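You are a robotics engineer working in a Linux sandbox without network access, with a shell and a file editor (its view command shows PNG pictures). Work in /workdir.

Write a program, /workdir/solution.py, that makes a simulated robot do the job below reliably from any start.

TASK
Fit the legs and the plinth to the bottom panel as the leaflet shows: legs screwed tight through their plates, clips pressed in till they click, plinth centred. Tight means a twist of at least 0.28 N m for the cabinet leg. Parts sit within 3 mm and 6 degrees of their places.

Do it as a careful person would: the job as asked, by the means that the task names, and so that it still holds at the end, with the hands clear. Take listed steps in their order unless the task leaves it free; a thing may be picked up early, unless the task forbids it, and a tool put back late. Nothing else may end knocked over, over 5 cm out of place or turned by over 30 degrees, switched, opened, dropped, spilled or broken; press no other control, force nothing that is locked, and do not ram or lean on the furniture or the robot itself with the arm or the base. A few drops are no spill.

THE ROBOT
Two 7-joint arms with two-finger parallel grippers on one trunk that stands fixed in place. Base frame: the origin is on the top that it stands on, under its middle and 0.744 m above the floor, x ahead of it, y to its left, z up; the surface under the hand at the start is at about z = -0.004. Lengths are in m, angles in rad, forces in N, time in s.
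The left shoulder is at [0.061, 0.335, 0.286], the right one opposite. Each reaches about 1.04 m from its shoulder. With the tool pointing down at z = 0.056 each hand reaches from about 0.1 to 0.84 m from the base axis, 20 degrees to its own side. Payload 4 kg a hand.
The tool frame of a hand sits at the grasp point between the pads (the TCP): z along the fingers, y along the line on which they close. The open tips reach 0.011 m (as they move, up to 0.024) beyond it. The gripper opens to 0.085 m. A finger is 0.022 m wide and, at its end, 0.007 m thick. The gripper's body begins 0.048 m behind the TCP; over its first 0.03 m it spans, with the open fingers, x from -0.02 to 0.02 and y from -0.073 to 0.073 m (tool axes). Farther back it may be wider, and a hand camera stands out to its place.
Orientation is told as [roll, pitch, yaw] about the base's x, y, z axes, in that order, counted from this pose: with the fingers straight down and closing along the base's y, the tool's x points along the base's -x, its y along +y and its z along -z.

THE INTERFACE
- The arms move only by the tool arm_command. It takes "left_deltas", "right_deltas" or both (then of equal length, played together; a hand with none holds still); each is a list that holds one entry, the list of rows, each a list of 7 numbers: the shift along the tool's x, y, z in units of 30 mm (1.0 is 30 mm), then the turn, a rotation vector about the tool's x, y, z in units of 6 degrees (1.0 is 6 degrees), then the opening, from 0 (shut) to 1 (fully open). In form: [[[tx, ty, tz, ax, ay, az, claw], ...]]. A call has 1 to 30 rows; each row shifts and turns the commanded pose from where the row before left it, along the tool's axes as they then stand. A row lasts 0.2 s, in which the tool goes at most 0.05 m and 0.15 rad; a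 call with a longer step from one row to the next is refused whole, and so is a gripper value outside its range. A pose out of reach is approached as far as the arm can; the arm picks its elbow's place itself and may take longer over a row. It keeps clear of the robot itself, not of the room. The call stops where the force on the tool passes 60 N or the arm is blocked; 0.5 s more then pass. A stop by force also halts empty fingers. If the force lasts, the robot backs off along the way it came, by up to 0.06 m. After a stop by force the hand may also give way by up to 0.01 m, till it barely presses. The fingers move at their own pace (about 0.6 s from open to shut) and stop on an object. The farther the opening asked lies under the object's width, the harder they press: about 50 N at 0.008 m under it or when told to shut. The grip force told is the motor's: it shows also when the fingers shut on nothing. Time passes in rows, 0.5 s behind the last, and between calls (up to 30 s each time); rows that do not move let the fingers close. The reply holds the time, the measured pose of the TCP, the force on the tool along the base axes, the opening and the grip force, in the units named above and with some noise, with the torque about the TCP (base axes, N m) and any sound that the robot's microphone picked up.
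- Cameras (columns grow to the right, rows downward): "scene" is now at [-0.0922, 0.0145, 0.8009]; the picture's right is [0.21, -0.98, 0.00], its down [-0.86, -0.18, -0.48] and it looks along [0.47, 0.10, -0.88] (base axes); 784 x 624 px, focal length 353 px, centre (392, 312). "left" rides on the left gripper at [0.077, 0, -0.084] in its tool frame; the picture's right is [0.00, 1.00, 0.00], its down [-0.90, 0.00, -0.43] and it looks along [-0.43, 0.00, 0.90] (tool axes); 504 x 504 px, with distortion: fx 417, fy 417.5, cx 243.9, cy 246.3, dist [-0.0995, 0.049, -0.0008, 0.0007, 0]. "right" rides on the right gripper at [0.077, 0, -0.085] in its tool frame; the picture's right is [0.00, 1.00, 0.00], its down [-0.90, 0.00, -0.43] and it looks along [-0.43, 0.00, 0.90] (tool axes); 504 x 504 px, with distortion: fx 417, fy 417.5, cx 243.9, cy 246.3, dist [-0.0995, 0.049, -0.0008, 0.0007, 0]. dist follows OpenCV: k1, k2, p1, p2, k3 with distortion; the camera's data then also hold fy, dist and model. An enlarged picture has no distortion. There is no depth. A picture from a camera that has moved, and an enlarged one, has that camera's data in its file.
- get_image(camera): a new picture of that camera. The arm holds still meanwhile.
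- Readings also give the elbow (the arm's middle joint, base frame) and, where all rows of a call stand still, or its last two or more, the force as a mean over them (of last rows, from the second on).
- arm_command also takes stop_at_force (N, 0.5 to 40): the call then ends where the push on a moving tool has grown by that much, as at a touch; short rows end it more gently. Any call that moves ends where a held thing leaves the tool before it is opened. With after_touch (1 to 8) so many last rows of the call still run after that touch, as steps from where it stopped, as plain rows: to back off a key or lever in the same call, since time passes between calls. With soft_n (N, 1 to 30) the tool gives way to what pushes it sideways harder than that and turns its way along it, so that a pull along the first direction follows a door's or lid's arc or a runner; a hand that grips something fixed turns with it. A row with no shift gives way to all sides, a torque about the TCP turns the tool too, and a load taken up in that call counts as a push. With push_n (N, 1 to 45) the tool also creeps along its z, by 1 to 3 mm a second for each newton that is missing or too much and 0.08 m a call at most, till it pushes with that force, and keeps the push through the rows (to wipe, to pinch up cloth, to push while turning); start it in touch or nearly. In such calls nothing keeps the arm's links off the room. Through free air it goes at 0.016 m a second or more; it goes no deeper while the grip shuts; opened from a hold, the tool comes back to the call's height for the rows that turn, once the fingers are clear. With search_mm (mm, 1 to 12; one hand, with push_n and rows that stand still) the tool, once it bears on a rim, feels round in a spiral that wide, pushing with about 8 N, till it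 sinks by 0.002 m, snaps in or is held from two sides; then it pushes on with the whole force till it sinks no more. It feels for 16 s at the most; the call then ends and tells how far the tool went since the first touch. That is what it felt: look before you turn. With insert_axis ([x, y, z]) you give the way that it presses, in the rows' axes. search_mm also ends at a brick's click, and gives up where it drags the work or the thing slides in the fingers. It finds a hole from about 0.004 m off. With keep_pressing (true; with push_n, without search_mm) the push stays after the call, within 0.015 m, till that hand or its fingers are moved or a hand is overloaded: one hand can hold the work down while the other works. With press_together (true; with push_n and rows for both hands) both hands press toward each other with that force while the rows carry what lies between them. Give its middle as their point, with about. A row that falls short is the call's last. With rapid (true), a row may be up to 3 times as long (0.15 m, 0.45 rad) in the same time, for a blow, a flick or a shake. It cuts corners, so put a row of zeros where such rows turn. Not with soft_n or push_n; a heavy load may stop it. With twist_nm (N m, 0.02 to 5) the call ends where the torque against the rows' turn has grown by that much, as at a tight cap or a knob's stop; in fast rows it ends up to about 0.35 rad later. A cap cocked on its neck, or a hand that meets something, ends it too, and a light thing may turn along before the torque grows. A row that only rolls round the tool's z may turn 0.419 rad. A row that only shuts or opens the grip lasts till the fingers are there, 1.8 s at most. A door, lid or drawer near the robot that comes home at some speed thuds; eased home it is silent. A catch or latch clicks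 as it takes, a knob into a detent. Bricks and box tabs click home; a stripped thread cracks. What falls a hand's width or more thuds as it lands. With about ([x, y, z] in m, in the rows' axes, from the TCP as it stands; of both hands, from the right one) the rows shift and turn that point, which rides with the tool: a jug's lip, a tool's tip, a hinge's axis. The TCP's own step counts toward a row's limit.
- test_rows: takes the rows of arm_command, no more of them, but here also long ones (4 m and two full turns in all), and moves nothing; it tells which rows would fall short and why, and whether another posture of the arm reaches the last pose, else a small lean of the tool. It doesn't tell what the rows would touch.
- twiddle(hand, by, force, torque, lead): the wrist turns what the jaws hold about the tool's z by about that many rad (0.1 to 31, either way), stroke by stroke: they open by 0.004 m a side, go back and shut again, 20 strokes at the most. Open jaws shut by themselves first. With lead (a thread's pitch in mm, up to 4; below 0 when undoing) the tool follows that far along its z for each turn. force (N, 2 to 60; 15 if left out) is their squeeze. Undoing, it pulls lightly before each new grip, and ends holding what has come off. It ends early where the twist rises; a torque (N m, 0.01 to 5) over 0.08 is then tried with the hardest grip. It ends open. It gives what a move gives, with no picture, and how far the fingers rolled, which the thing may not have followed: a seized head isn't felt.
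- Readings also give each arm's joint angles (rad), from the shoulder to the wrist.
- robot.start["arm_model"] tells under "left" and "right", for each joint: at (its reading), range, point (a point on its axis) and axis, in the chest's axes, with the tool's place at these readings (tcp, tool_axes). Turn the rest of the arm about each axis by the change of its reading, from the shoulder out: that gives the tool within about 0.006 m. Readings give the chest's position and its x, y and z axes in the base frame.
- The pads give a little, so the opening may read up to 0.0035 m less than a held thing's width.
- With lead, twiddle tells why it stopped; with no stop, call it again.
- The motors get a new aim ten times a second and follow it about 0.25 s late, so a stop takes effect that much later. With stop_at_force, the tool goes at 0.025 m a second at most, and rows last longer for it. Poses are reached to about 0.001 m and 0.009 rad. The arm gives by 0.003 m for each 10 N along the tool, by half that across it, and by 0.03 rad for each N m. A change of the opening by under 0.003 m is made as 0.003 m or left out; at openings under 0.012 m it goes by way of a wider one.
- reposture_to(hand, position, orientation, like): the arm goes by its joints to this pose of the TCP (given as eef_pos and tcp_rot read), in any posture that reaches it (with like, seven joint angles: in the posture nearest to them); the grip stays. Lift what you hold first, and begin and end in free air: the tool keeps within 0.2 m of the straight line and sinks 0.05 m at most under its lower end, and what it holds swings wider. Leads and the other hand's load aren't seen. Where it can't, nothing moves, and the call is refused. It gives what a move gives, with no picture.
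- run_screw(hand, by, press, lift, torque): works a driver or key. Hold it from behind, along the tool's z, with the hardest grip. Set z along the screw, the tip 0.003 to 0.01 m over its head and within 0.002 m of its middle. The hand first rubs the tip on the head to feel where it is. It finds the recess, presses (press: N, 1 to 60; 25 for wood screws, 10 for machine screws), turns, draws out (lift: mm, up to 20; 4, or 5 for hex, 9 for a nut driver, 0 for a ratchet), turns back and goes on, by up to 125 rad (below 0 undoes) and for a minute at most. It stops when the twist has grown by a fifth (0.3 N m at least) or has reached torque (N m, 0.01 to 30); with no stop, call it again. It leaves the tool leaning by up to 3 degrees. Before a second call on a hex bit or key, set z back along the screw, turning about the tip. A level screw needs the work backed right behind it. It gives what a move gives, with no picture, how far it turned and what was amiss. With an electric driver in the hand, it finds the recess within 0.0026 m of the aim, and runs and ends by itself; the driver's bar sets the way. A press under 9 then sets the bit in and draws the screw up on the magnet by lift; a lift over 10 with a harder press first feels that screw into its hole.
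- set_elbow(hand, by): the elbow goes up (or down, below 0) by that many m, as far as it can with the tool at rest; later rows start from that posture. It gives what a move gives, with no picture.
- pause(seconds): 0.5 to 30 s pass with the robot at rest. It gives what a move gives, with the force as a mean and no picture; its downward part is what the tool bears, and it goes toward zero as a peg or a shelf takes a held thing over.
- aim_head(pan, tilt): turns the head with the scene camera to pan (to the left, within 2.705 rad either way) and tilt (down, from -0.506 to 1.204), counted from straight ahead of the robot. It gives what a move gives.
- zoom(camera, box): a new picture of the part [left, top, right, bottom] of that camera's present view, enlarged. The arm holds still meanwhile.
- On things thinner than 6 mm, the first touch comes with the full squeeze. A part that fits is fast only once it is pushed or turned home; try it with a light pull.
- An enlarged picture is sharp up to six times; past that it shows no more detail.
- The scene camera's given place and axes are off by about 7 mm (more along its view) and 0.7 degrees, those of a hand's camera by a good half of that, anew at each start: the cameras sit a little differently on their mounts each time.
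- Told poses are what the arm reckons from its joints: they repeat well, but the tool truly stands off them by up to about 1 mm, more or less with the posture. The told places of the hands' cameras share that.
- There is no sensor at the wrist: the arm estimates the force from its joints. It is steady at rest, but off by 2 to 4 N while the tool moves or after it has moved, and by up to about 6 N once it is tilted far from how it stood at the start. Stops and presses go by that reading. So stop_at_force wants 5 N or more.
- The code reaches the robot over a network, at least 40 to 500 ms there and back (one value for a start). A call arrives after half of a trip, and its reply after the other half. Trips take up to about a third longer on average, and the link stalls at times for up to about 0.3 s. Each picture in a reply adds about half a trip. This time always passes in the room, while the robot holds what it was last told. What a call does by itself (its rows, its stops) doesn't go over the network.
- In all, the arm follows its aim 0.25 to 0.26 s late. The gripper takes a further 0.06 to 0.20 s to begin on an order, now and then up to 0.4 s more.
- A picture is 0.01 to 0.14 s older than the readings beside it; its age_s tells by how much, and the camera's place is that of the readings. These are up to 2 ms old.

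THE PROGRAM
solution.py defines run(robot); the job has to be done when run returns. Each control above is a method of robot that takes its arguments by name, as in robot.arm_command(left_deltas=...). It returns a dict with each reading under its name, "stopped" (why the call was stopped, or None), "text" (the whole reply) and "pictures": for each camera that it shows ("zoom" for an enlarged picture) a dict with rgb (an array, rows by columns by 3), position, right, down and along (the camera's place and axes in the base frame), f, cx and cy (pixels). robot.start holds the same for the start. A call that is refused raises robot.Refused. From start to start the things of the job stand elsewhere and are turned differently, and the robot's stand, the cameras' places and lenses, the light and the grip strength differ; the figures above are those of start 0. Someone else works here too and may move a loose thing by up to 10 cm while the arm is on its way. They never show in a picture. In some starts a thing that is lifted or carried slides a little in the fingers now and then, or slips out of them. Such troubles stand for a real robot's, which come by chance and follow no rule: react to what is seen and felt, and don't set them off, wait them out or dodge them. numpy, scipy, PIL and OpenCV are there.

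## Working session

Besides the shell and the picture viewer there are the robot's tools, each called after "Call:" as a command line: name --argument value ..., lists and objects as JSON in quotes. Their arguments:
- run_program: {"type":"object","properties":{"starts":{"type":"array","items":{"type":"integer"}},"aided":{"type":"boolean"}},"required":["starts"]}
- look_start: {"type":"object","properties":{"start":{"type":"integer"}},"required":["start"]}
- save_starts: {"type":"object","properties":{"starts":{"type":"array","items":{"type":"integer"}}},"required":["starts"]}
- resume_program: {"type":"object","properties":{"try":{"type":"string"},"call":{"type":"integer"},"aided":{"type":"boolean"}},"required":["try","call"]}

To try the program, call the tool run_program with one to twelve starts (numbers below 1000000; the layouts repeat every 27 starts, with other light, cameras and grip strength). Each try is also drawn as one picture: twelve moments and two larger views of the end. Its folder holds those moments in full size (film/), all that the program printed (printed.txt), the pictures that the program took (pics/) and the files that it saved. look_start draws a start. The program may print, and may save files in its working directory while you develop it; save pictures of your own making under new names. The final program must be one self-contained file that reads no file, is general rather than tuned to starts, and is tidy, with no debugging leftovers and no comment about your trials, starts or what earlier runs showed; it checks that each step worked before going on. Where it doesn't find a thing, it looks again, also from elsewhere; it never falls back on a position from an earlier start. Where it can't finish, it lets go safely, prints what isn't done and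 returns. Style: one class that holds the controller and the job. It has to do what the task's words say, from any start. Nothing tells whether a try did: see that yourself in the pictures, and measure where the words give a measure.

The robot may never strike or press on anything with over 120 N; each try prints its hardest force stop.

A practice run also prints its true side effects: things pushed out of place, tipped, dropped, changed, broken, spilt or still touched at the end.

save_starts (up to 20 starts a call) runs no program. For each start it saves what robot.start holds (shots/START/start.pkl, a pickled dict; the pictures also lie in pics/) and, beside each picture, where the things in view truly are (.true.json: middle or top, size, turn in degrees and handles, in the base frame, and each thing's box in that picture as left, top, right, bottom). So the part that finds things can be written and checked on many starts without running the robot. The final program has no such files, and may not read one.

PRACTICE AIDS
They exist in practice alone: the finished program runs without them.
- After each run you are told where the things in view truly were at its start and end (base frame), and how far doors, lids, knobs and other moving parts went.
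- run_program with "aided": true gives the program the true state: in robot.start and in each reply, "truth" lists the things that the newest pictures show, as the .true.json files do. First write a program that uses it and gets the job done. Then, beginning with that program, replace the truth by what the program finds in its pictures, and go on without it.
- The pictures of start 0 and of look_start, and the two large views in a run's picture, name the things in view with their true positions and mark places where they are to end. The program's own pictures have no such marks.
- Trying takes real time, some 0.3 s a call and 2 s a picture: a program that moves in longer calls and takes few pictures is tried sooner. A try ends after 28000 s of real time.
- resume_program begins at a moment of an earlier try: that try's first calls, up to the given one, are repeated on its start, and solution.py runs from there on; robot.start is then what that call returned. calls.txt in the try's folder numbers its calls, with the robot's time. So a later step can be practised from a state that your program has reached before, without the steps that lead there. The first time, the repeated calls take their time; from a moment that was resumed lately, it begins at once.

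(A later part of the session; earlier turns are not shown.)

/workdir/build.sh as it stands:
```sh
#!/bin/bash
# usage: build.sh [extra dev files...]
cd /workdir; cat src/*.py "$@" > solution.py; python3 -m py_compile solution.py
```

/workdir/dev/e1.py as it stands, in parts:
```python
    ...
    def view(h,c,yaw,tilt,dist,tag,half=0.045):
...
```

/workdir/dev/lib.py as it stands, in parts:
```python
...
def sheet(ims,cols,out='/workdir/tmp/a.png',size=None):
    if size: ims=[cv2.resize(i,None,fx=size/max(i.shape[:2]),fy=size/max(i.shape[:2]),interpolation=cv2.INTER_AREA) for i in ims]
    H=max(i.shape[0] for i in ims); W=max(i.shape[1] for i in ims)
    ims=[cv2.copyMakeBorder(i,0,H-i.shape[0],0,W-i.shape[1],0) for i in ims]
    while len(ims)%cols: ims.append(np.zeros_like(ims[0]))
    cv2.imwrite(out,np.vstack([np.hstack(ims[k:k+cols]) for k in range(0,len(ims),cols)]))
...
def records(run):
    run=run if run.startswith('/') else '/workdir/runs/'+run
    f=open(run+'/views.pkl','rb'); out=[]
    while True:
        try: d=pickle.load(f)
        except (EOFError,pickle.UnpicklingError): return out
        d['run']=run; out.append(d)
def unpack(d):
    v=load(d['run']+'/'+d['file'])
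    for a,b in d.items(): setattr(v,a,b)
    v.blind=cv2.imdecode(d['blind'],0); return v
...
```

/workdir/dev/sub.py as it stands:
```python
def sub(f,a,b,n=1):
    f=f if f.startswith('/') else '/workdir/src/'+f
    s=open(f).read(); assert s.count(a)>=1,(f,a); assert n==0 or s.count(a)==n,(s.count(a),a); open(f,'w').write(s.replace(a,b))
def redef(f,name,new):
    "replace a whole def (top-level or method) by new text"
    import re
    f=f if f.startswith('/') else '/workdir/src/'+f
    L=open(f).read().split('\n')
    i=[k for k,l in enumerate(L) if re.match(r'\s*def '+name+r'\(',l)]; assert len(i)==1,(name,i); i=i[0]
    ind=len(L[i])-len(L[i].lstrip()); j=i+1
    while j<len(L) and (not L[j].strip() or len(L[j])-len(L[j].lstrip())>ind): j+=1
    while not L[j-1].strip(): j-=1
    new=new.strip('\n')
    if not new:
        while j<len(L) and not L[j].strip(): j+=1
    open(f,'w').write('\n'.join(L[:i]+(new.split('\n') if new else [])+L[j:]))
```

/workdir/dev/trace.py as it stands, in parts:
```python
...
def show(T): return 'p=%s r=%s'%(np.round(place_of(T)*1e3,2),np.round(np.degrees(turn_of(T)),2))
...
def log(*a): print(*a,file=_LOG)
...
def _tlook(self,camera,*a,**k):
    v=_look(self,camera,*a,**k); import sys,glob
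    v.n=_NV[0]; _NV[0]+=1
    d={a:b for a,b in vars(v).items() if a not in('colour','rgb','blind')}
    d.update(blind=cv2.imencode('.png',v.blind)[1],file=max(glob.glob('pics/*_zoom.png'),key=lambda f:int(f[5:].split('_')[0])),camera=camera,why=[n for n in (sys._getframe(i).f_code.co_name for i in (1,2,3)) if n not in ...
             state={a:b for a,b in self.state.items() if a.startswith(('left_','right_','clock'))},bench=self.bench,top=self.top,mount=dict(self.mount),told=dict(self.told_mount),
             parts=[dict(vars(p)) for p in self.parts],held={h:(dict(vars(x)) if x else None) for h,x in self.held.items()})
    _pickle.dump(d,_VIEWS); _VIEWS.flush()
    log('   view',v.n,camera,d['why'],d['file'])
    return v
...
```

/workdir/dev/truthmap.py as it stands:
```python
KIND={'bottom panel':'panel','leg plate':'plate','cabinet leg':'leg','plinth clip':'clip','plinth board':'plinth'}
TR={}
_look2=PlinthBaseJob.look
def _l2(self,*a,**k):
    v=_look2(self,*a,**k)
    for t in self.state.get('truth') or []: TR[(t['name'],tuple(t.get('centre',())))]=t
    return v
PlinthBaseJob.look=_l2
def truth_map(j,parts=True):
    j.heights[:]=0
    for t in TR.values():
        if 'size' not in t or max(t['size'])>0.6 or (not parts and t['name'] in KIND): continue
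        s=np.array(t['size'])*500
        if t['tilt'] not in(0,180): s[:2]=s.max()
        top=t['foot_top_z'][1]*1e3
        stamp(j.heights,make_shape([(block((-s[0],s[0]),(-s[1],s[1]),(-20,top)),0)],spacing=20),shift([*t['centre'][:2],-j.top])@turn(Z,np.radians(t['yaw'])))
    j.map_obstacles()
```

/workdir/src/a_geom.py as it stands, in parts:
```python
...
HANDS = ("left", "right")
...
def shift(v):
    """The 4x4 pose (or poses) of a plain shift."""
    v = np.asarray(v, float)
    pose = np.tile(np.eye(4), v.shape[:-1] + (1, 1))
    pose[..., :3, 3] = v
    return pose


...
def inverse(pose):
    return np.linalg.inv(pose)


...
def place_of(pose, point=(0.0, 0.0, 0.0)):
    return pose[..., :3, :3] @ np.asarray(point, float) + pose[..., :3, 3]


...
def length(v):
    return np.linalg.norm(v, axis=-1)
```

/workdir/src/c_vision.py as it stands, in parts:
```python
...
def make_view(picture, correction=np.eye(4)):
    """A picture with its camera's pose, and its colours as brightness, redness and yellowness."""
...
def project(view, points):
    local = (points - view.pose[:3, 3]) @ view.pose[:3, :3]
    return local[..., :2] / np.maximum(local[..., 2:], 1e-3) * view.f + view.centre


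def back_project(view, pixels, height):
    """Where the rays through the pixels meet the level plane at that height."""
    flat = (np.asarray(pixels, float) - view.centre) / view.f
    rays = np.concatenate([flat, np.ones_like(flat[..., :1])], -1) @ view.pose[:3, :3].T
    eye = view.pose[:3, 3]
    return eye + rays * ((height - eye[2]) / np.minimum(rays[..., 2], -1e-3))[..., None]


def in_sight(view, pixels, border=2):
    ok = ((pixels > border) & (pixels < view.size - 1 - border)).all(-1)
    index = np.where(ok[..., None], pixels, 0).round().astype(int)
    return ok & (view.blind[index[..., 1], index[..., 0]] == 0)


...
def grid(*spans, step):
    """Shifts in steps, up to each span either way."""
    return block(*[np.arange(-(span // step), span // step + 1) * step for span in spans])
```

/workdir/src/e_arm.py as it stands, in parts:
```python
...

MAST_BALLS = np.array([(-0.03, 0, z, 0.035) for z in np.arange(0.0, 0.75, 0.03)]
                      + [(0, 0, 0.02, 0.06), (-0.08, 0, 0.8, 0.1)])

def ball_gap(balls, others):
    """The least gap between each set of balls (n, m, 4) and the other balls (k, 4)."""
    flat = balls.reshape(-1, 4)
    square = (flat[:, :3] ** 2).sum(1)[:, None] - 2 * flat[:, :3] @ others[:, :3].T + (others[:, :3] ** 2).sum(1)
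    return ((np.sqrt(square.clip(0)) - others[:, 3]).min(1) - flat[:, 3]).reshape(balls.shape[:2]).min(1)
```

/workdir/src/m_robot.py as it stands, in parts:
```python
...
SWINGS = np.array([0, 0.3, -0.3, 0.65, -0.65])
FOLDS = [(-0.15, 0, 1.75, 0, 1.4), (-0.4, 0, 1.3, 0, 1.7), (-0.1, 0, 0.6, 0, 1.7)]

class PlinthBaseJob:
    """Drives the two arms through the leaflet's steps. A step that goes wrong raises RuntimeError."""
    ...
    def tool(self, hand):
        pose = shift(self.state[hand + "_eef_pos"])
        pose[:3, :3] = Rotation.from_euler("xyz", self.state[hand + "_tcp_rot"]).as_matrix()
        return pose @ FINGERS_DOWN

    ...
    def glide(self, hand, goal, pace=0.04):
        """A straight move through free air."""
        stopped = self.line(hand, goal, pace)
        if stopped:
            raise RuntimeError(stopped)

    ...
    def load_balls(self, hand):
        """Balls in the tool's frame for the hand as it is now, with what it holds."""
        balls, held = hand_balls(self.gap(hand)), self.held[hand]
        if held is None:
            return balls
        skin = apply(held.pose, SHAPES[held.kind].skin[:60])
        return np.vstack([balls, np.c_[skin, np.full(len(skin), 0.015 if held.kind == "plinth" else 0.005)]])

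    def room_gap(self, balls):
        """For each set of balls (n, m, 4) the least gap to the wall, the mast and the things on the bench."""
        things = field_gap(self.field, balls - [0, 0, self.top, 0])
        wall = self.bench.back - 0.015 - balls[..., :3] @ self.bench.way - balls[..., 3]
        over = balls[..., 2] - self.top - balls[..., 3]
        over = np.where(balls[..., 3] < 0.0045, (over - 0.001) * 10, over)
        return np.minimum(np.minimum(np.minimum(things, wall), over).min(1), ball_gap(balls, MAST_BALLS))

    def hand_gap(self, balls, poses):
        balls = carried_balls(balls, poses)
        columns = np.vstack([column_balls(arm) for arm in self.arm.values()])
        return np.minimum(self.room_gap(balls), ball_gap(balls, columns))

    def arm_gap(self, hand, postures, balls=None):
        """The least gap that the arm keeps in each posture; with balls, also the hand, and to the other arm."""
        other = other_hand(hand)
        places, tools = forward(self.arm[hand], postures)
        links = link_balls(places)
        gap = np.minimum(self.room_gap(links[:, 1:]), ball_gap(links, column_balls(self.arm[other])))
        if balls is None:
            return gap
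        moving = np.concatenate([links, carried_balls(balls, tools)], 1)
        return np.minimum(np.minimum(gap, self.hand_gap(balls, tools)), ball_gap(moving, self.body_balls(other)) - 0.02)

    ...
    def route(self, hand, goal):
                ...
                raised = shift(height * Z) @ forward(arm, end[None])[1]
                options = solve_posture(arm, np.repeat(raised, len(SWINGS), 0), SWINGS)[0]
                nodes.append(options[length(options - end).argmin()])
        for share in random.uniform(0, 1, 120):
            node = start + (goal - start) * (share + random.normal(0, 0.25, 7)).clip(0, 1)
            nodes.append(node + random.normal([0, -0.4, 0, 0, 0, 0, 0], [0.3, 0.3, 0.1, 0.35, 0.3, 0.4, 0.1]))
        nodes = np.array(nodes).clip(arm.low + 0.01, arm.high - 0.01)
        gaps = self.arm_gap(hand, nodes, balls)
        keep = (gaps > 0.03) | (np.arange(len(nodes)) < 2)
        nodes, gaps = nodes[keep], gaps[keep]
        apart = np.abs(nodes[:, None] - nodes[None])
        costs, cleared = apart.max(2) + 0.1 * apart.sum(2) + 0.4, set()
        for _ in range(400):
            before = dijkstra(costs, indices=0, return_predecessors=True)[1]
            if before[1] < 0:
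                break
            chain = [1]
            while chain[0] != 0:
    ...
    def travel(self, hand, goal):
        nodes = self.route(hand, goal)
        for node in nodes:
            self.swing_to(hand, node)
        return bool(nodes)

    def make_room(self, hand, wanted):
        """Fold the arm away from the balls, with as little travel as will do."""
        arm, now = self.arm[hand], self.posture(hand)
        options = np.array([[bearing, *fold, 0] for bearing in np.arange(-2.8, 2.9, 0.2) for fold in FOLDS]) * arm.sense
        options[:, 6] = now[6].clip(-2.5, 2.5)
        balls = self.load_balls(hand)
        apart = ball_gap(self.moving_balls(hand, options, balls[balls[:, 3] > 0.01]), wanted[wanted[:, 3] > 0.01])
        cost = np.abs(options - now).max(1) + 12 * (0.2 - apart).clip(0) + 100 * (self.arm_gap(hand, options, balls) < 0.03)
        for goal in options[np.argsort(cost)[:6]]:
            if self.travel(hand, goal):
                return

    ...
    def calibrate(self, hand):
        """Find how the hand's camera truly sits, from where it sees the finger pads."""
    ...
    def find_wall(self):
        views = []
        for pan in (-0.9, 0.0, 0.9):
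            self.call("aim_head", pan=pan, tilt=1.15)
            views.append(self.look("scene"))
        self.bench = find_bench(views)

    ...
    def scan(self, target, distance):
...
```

View /workdir/tmp/a.png

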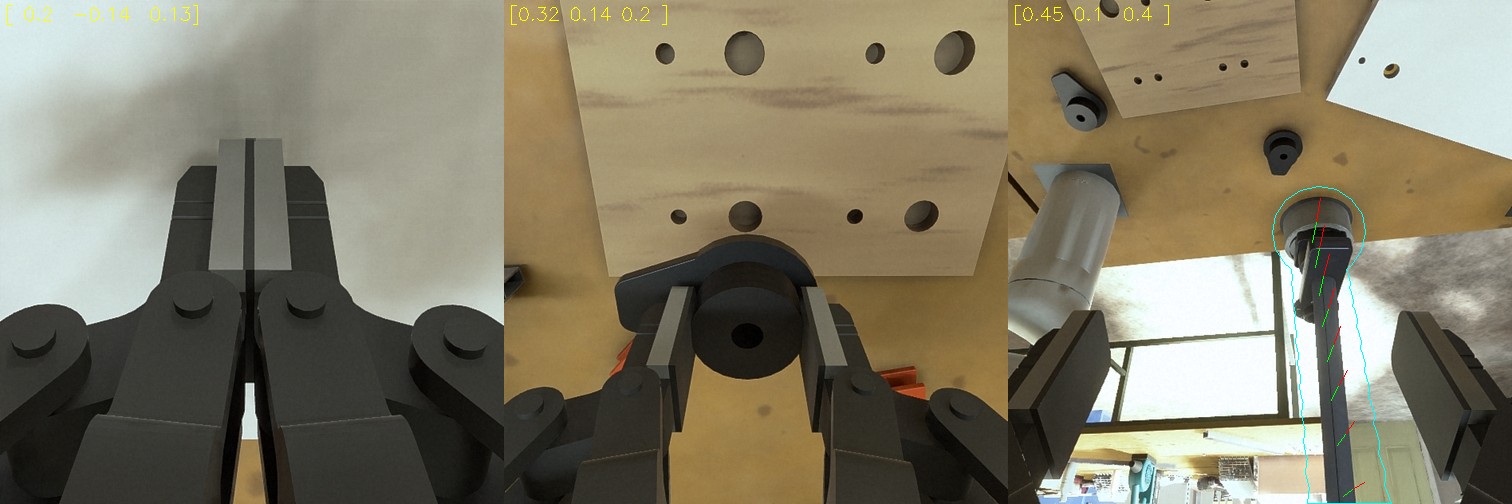

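```bash
cd /workdir && python3 - <<'E'
exec(open('dev/sub.py').read())
s=open('src/e_arm.py').read(); i=s.index('MAST_BALLS ='); k=s.index('def ball_gap')
open('src/e_arm.py','w').write(s[:i]+'''MAST_BALLS = np.vstack([np.linspace((-0.015, 0, 0.12, 0.035), (-0.19, 0, 0.75, 0.035), 20),
                        [(0, 0, 0.015, 0.055), (0.035, 0, 0.07, 0.04), (-0.04, 0, 0.08, 0.05), (-0.1, 0, 0.8, 0.12)]])


'''+s[k:])
sub('m_robot.py','''        cost = np.abs(options - now).max(1) + 12 * (0.2 - apart).clip(0) + 100 * (self.arm_gap(hand, options, balls) < 0.03)
        for goal in options[np.argsort(cost)[:6]]:
            if self.travel(hand, goal):
                return''','''        cost = np.abs(options - now).max(1) + 12 * (0.2 - apart).clip(0)
        for goal in options[np.argsort(cost)[:6]]:
            if np.abs(goal - now).max() < 0.1 or self.travel(hand, goal):
                return''')
sub('m_robot.py','''        balls = self.load_balls(hand)
        apart''','''        balls = self.load_balls(hand)
        options = np.vstack([now, options[self.arm_gap(hand, options, balls) > 0.035]])
        apart''')
sub('m_robot.py',"FOLDS = [(-0.15, 0, 1.75, 0, 1.4), (-0.4, 0, 1.3, 0, 1.7), (-0.1, 0, 0.6, 0, 1.7)]","FOLDS = [(-0.15, 0, 1.75, 0, 1.4), (0.15, 0, 1.2, 0, 1.7), (0.12, 0, 0.5, 0, 1.0), (0.45, 0, 0.7, 0, 1.7)]")
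sub('m_robot.py',"""        keep = (gaps > 0.03) | (np.arange(len(nodes)) < 2)
""","""        if gaps[1] < 0:
            return []
        keep = (gaps > 0.03) | (np.arange(len(nodes)) < 2)
""")
sub('m_robot.py',"""        gap = np.minimum(self.room_gap(links[:, 1:]), ball_gap(links, column_balls(self.arm[other])))
""","""        wrist = np.c_[places[:, 5], np.full(len(places), 0.07)][:, None]
        gap = np.minimum(self.room_gap(links[:, 1:]),
                         ball_gap(np.concatenate([links, wrist], 1), column_balls(self.arm[other], 0.4)))
""")
redef('e_arm.py','column_balls','''
def column_balls(arm, above=0.0):
    """Balls that fill the column on which the arm stands, and so much room above it."""
    x, y, top = *arm.points[0, :2], arm.points[1, 2]
    return np.array([(x, y, z, 0.052) for z in np.arange(0, top - 0.05, 0.03)]
                    + [(x, y, top + z, 0.072) for z in np.arange(0, above + 0.01, 0.05)])
''')
E
cat >> src/d_room.py <<'E'


def smooth_costs(costs, image):
    """Semi-global matching: each pixel's costs, plus those of the cheapest ways to it along its row and column."""
    total = np.zeros_like(costs)
    for order, step in itertools.product(((0, 1, 2), (1, 0, 2)), (1, -1)):
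        lines, sums, shades = (array.transpose(order)[::step] for array in (costs, total, image))
        jumps = (30 + 330 * np.exp(-length(np.diff(shades, axis=0)) / 0.05)).astype(np.int16)[..., None]
        way = lines[0].copy()
        for line, result, jump in zip(lines[1:], sums[1:], jumps):
            way -= way.min(1, keepdims=True)
            near = cv2.erode(way, np.ones((1, 3), np.uint8))
            way = line + np.minimum(np.minimum(way, near + 14), jump)
            result += way
    return total


def stereo_heights(views, levels):
    """For each pixel of the first view, at half size: the level where the views agree best, and if that is sure."""
    def warp(view, height):
        lens = np.array([[view.f, 0, view.centre[0] - 0.5], [0, view.f, view.centre[1] - 0.5], [0, 0, 2]])
        return lens @ (inverse(view.pose) @ shift(height * Z))[:3, [0, 1, 3]]

    def features(view):
        small = cv2.resize(cv2.GaussianBlur(view.colour, (0, 0), 1.0), None, fx=0.5, fy=0.5, interpolation=cv2.INTER_AREA)
        slopes = [cv2.Sobel(small[..., 0], cv2.CV_32F, k, 1 - k, scale=0.25) for k in (1, 0)]
        blind = cv2.dilate(view.blind, np.ones((5, 5)))[::2, ::2] > 0
        layers = [12 * slope / (np.abs(slope) + 0.025) + 40 * slope for slope in slopes] + [90 * small[..., 1], 50 * small[..., 2]]
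        return small, np.where(blind[..., None], np.float32(1e4), cv2.merge(layers))

    (image, first), *others = map(features, views)
    costs, shared = [], []
    for height in levels:
        back = np.linalg.inv(warp(views[0], height))
        apart = np.array([cv2.transform(cv2.absdiff(first, cv2.warpPerspective(
            layers, warp(view, height) @ back, first.shape[1::-1], flags=cv2.INTER_LINEAR | cv2.WARP_INVERSE_MAP,
            borderValue=(1e4,) * 4)), np.ones((1, 4))) for view, (_, layers) in zip(views[1:], others)])
        valid = (apart < 500) & (first[..., 0] < 500)
        apart = np.where(valid, np.minimum(apart, 36), np.float32(9))
        costs.append(cv2.blur(apart.min(0) + apart.mean(0), (3, 3)).astype(np.int16))
        shared.append(valid.any(0))
    costs = np.stack(costs, -1)
    best = cv2.medianBlur(smooth_costs(costs, image).argmin(2).astype(np.uint8), 3)
    rows, columns = np.indices(best.shape)
    sure = np.array(shared)[best, rows, columns] & shared[0] & (cv2.blur(costs[rows, columns, best], (5, 5)) < 36)
    return levels[best], sure
E
cat > dev/t8.py <<'E'
exec(open('dev/lib.py').read())
ims=[]
for run,ks in (('010_start19',(0,2,4,6)),('010_start10',(0,1,3,7))):
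    R=[d for d in records(run) if d['why'] in('scan',)]
    row=[];row2=[]
    for k in ks:
        vs=[unpack(d) for d in R[3*k:3*k+3]]
        zc=place_of(vs[0].pose)[2]
        levels=zc-1/np.arange(1/(zc+0.018),1/max(zc-0.28,0.45*zc),0.012/zc)
        t=time.time(); h,sure=stereo_heights(vs,levels); print(len(levels),time.time()-t)
        im=cv2.applyColorMap((np.sqrt((h+0.018)/0.3).clip(0,1)*255).astype(np.uint8),cv2.COLORMAP_TURBO); im[~sure]=0
        row.append(vs[0].rgb[...,::-1]); row2.append(cv2.resize(im,None,fx=2,fy=2,interpolation=0))
    ims+=row+row2
sheet(ims,4,size=400)
E
python3 dev/t8.py
```

```text
Traceback (most recent call last):
  File "/workdir/dev/t8.py", line 8, in <module>
    zc=place_of(vs[0].pose)[2]
                ~~^^^
IndexError: list index out of range
```

View /workdir/tmp/a.png

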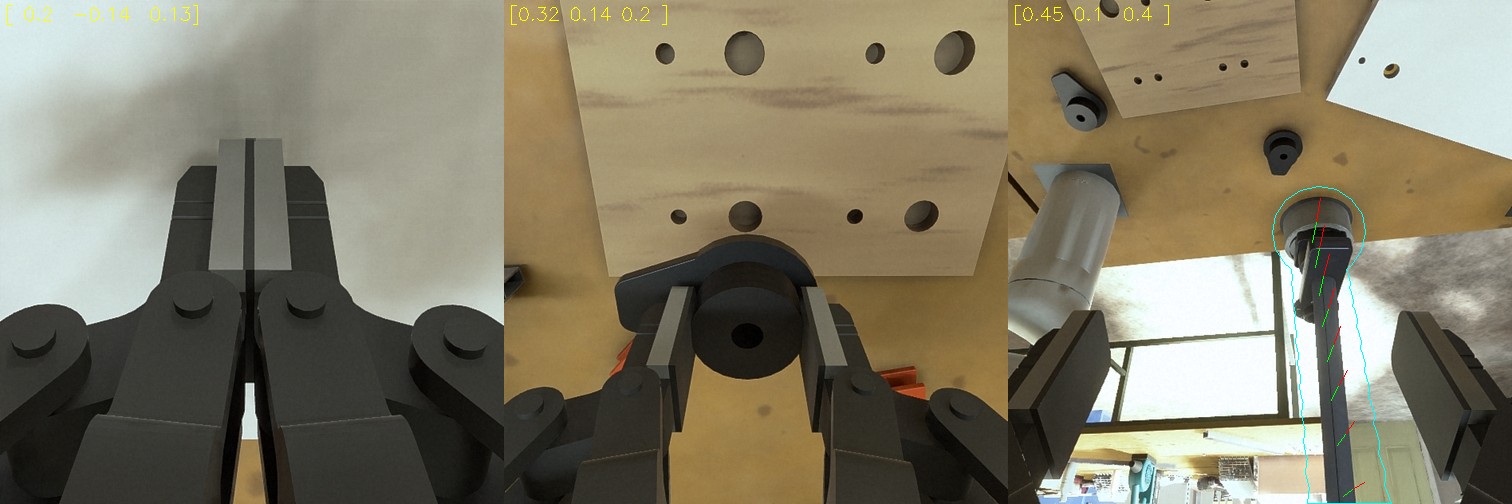

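```bash
cd /workdir && grep view runs/010_start19/trace.txt | awk '{print $3,$4}' | uniq -c; sed -i "s/for i in (1,2,3)) if n not in('_l2','<listcomp>')/for i in (1,2,3,4)) if n not in('_l2','_tlook','<listcomp>','<genexpr>')/" dev/trace.py; sed -i "s/R=\[d for d in records(run) if d\['why'\] in('scan',)\]/R=records(run)[9:]/" dev/t8.py; python3 dev/t8.py
```

```text
      3 left _tlook
      3 right _tlook
      3 scene _tlook
      6 left _tlook
      6 right _tlook
     12 left _tlook
101 0.2199711799621582
81 0.16938996315002441
101 0.2002103328704834
108 0.21608686447143555
100 0.19496870040893555
81 0.16519618034362793
101 0.19212007522583008
108 0.20523738861083984/workdir/dev/t8.py:11: RuntimeWarning: invalid value encountered in sqrt
  im=cv2.applyColorMap((np.sqrt((h+0.018)/0.3).clip(0,1)*255).astype(np.uint8),cv2.COLORMAP_TURBO); im[~sure]=0
/workdir/dev/t8.py:11: RuntimeWarning: invalid value encountered in cast
  im=cv2.applyColorMap((np.sqrt((h+0.018)/0.3).clip(0,1)*255).astype(np.uint8),cv2.COLORMAP_TURBO); im[~sure]=0
```

View /workdir/tmp/a.png

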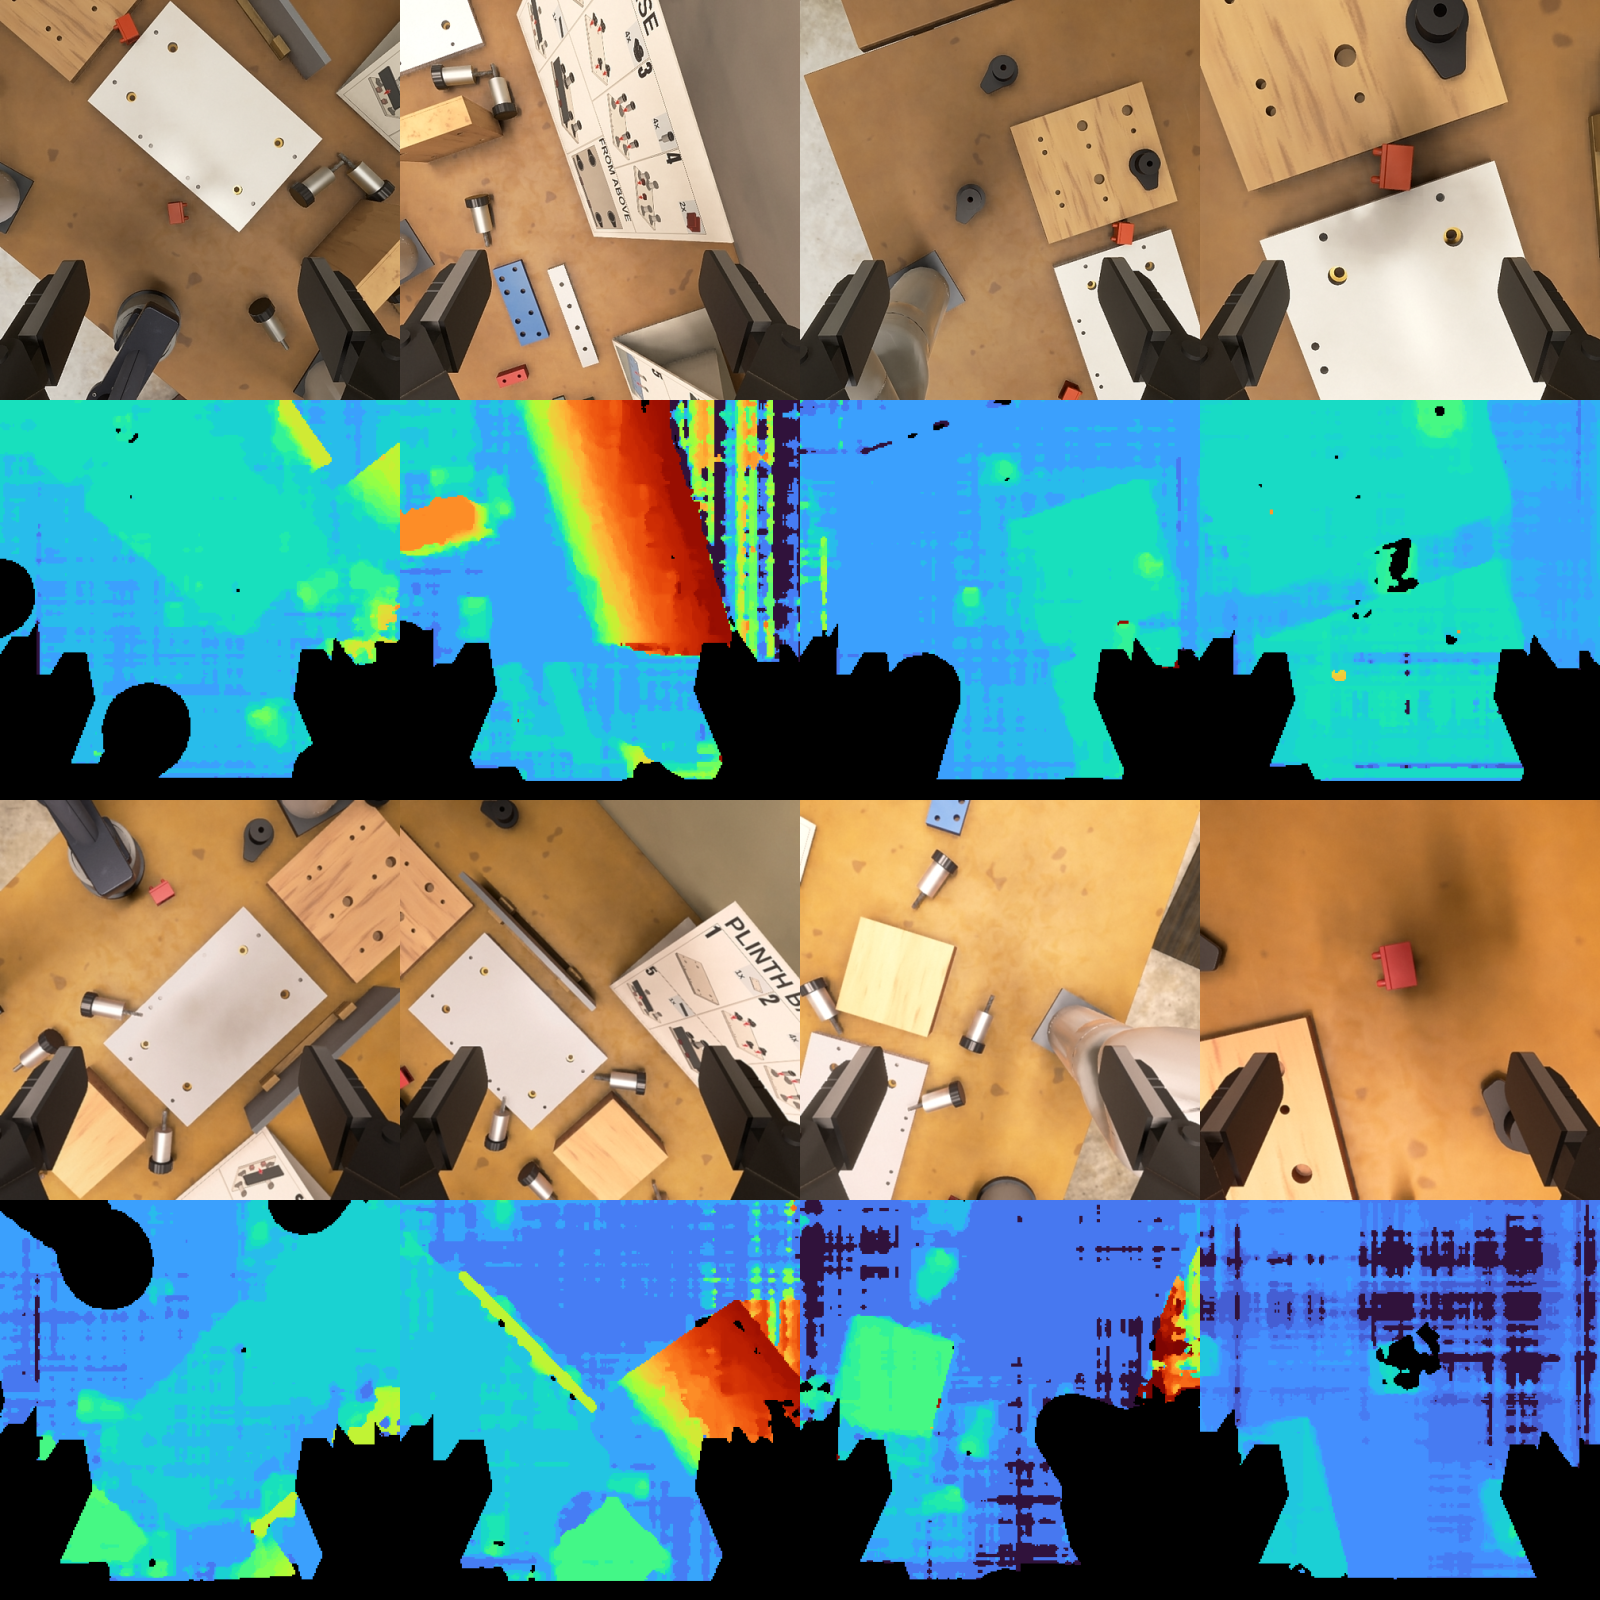

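```bash
cd /workdir && cat >> src/m_robot.py <<'E'

    def survey(self, middle, half, distance):
        """Scan the bench on either side of a point, each time where the most is still unseen."""
        spots = grid(half, 0.35, 0, step=0.025) @ [self.bench.along, self.bench.way, Z]
        spots += (middle @ self.bench.along) * self.bench.along + (self.bench.back - 0.385) * self.bench.way
        nearness = np.exp(-(length(spots[:, None] - spots) / 0.21) ** 4)
        unseen, scans, target = np.ones(len(spots)), [], middle
        while (nearness @ unseen).max() > 22:
            target = spots[(nearness @ unseen * (1 - 0.3 * length(spots - target))).argmax()]
            unseen[length(spots - target) < 0.08] = 0
            nearness[length(spots - target) < 0.1] = 0
            try:
                scans.append(self.scan(target + 0.03 * Z, distance))
            except RuntimeError:
                continue
            unseen[in_sight(scans[-1][0], project(scans[-1][0], spots), 12)] = 0
        return scans
E
cat > dev/e3.py <<'E'
def run(robot):
    j=PlinthBaseJob(robot)
    for h in HANDS: log('cal',h,j.calibrate(h),show(j.mount[h]@inverse(j.told_mount[h])))
    j.find_wall(); b=j.bench; log(b)
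    for h in HANDS:
        T=j.tool(h); j.glide(h,shift((0.36-T[2,3])*Z)@T)
    v=make_view(robot.start['pictures']['scene']); g=back_project(v,v.centre,0)
    j.survey(g,0.62,0.52)
    truth_map(j); _pickle.dump(list(TR.values()),open('truth.pkl','wb'))
    ts=[t for t in TR.values() if KIND.get(t['name']) in('plate','leg','clip')]
    odd=[t for t in ts if t['name']=='plinth clip' or t['tilt'] not in(0,83) or (t['name']=='cabinet leg' and t['tilt']==0)]
    for t in odd[:5]:
        try: j.scan(np.array(t['centre']),0.25)
        except RuntimeError as e: log('FAIL',t['centre'],e)
E
cat >> dev/trace.py <<'E'
def _watch(name):
    f=getattr(PlinthBaseJob,name)
    def g(self,*a,**k):
        t=_time.process_time(); log('>',name,*[np.round(x,3) if isinstance(x,np.ndarray) and x.ndim==1 else (x.kind,np.round(place_of(x.pose),3)) if hasattr(x,'kind') else x if isinstance(x,(str,int,float)) else '' for x in a])
        try: return f(self,*a,**k)
        except RuntimeError as e: log('FAIL',name,e); raise
    setattr(PlinthBaseJob,name,g)
for _n in ('scan','make_room','inspect','pick','fit_part','set_down','tighten','insert'):
    if hasattr(PlinthBaseJob,_n): _watch(_n)
E
./build.sh dev/trace.py dev/truthmap.py dev/e3.py
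```

```text
(no output)
```

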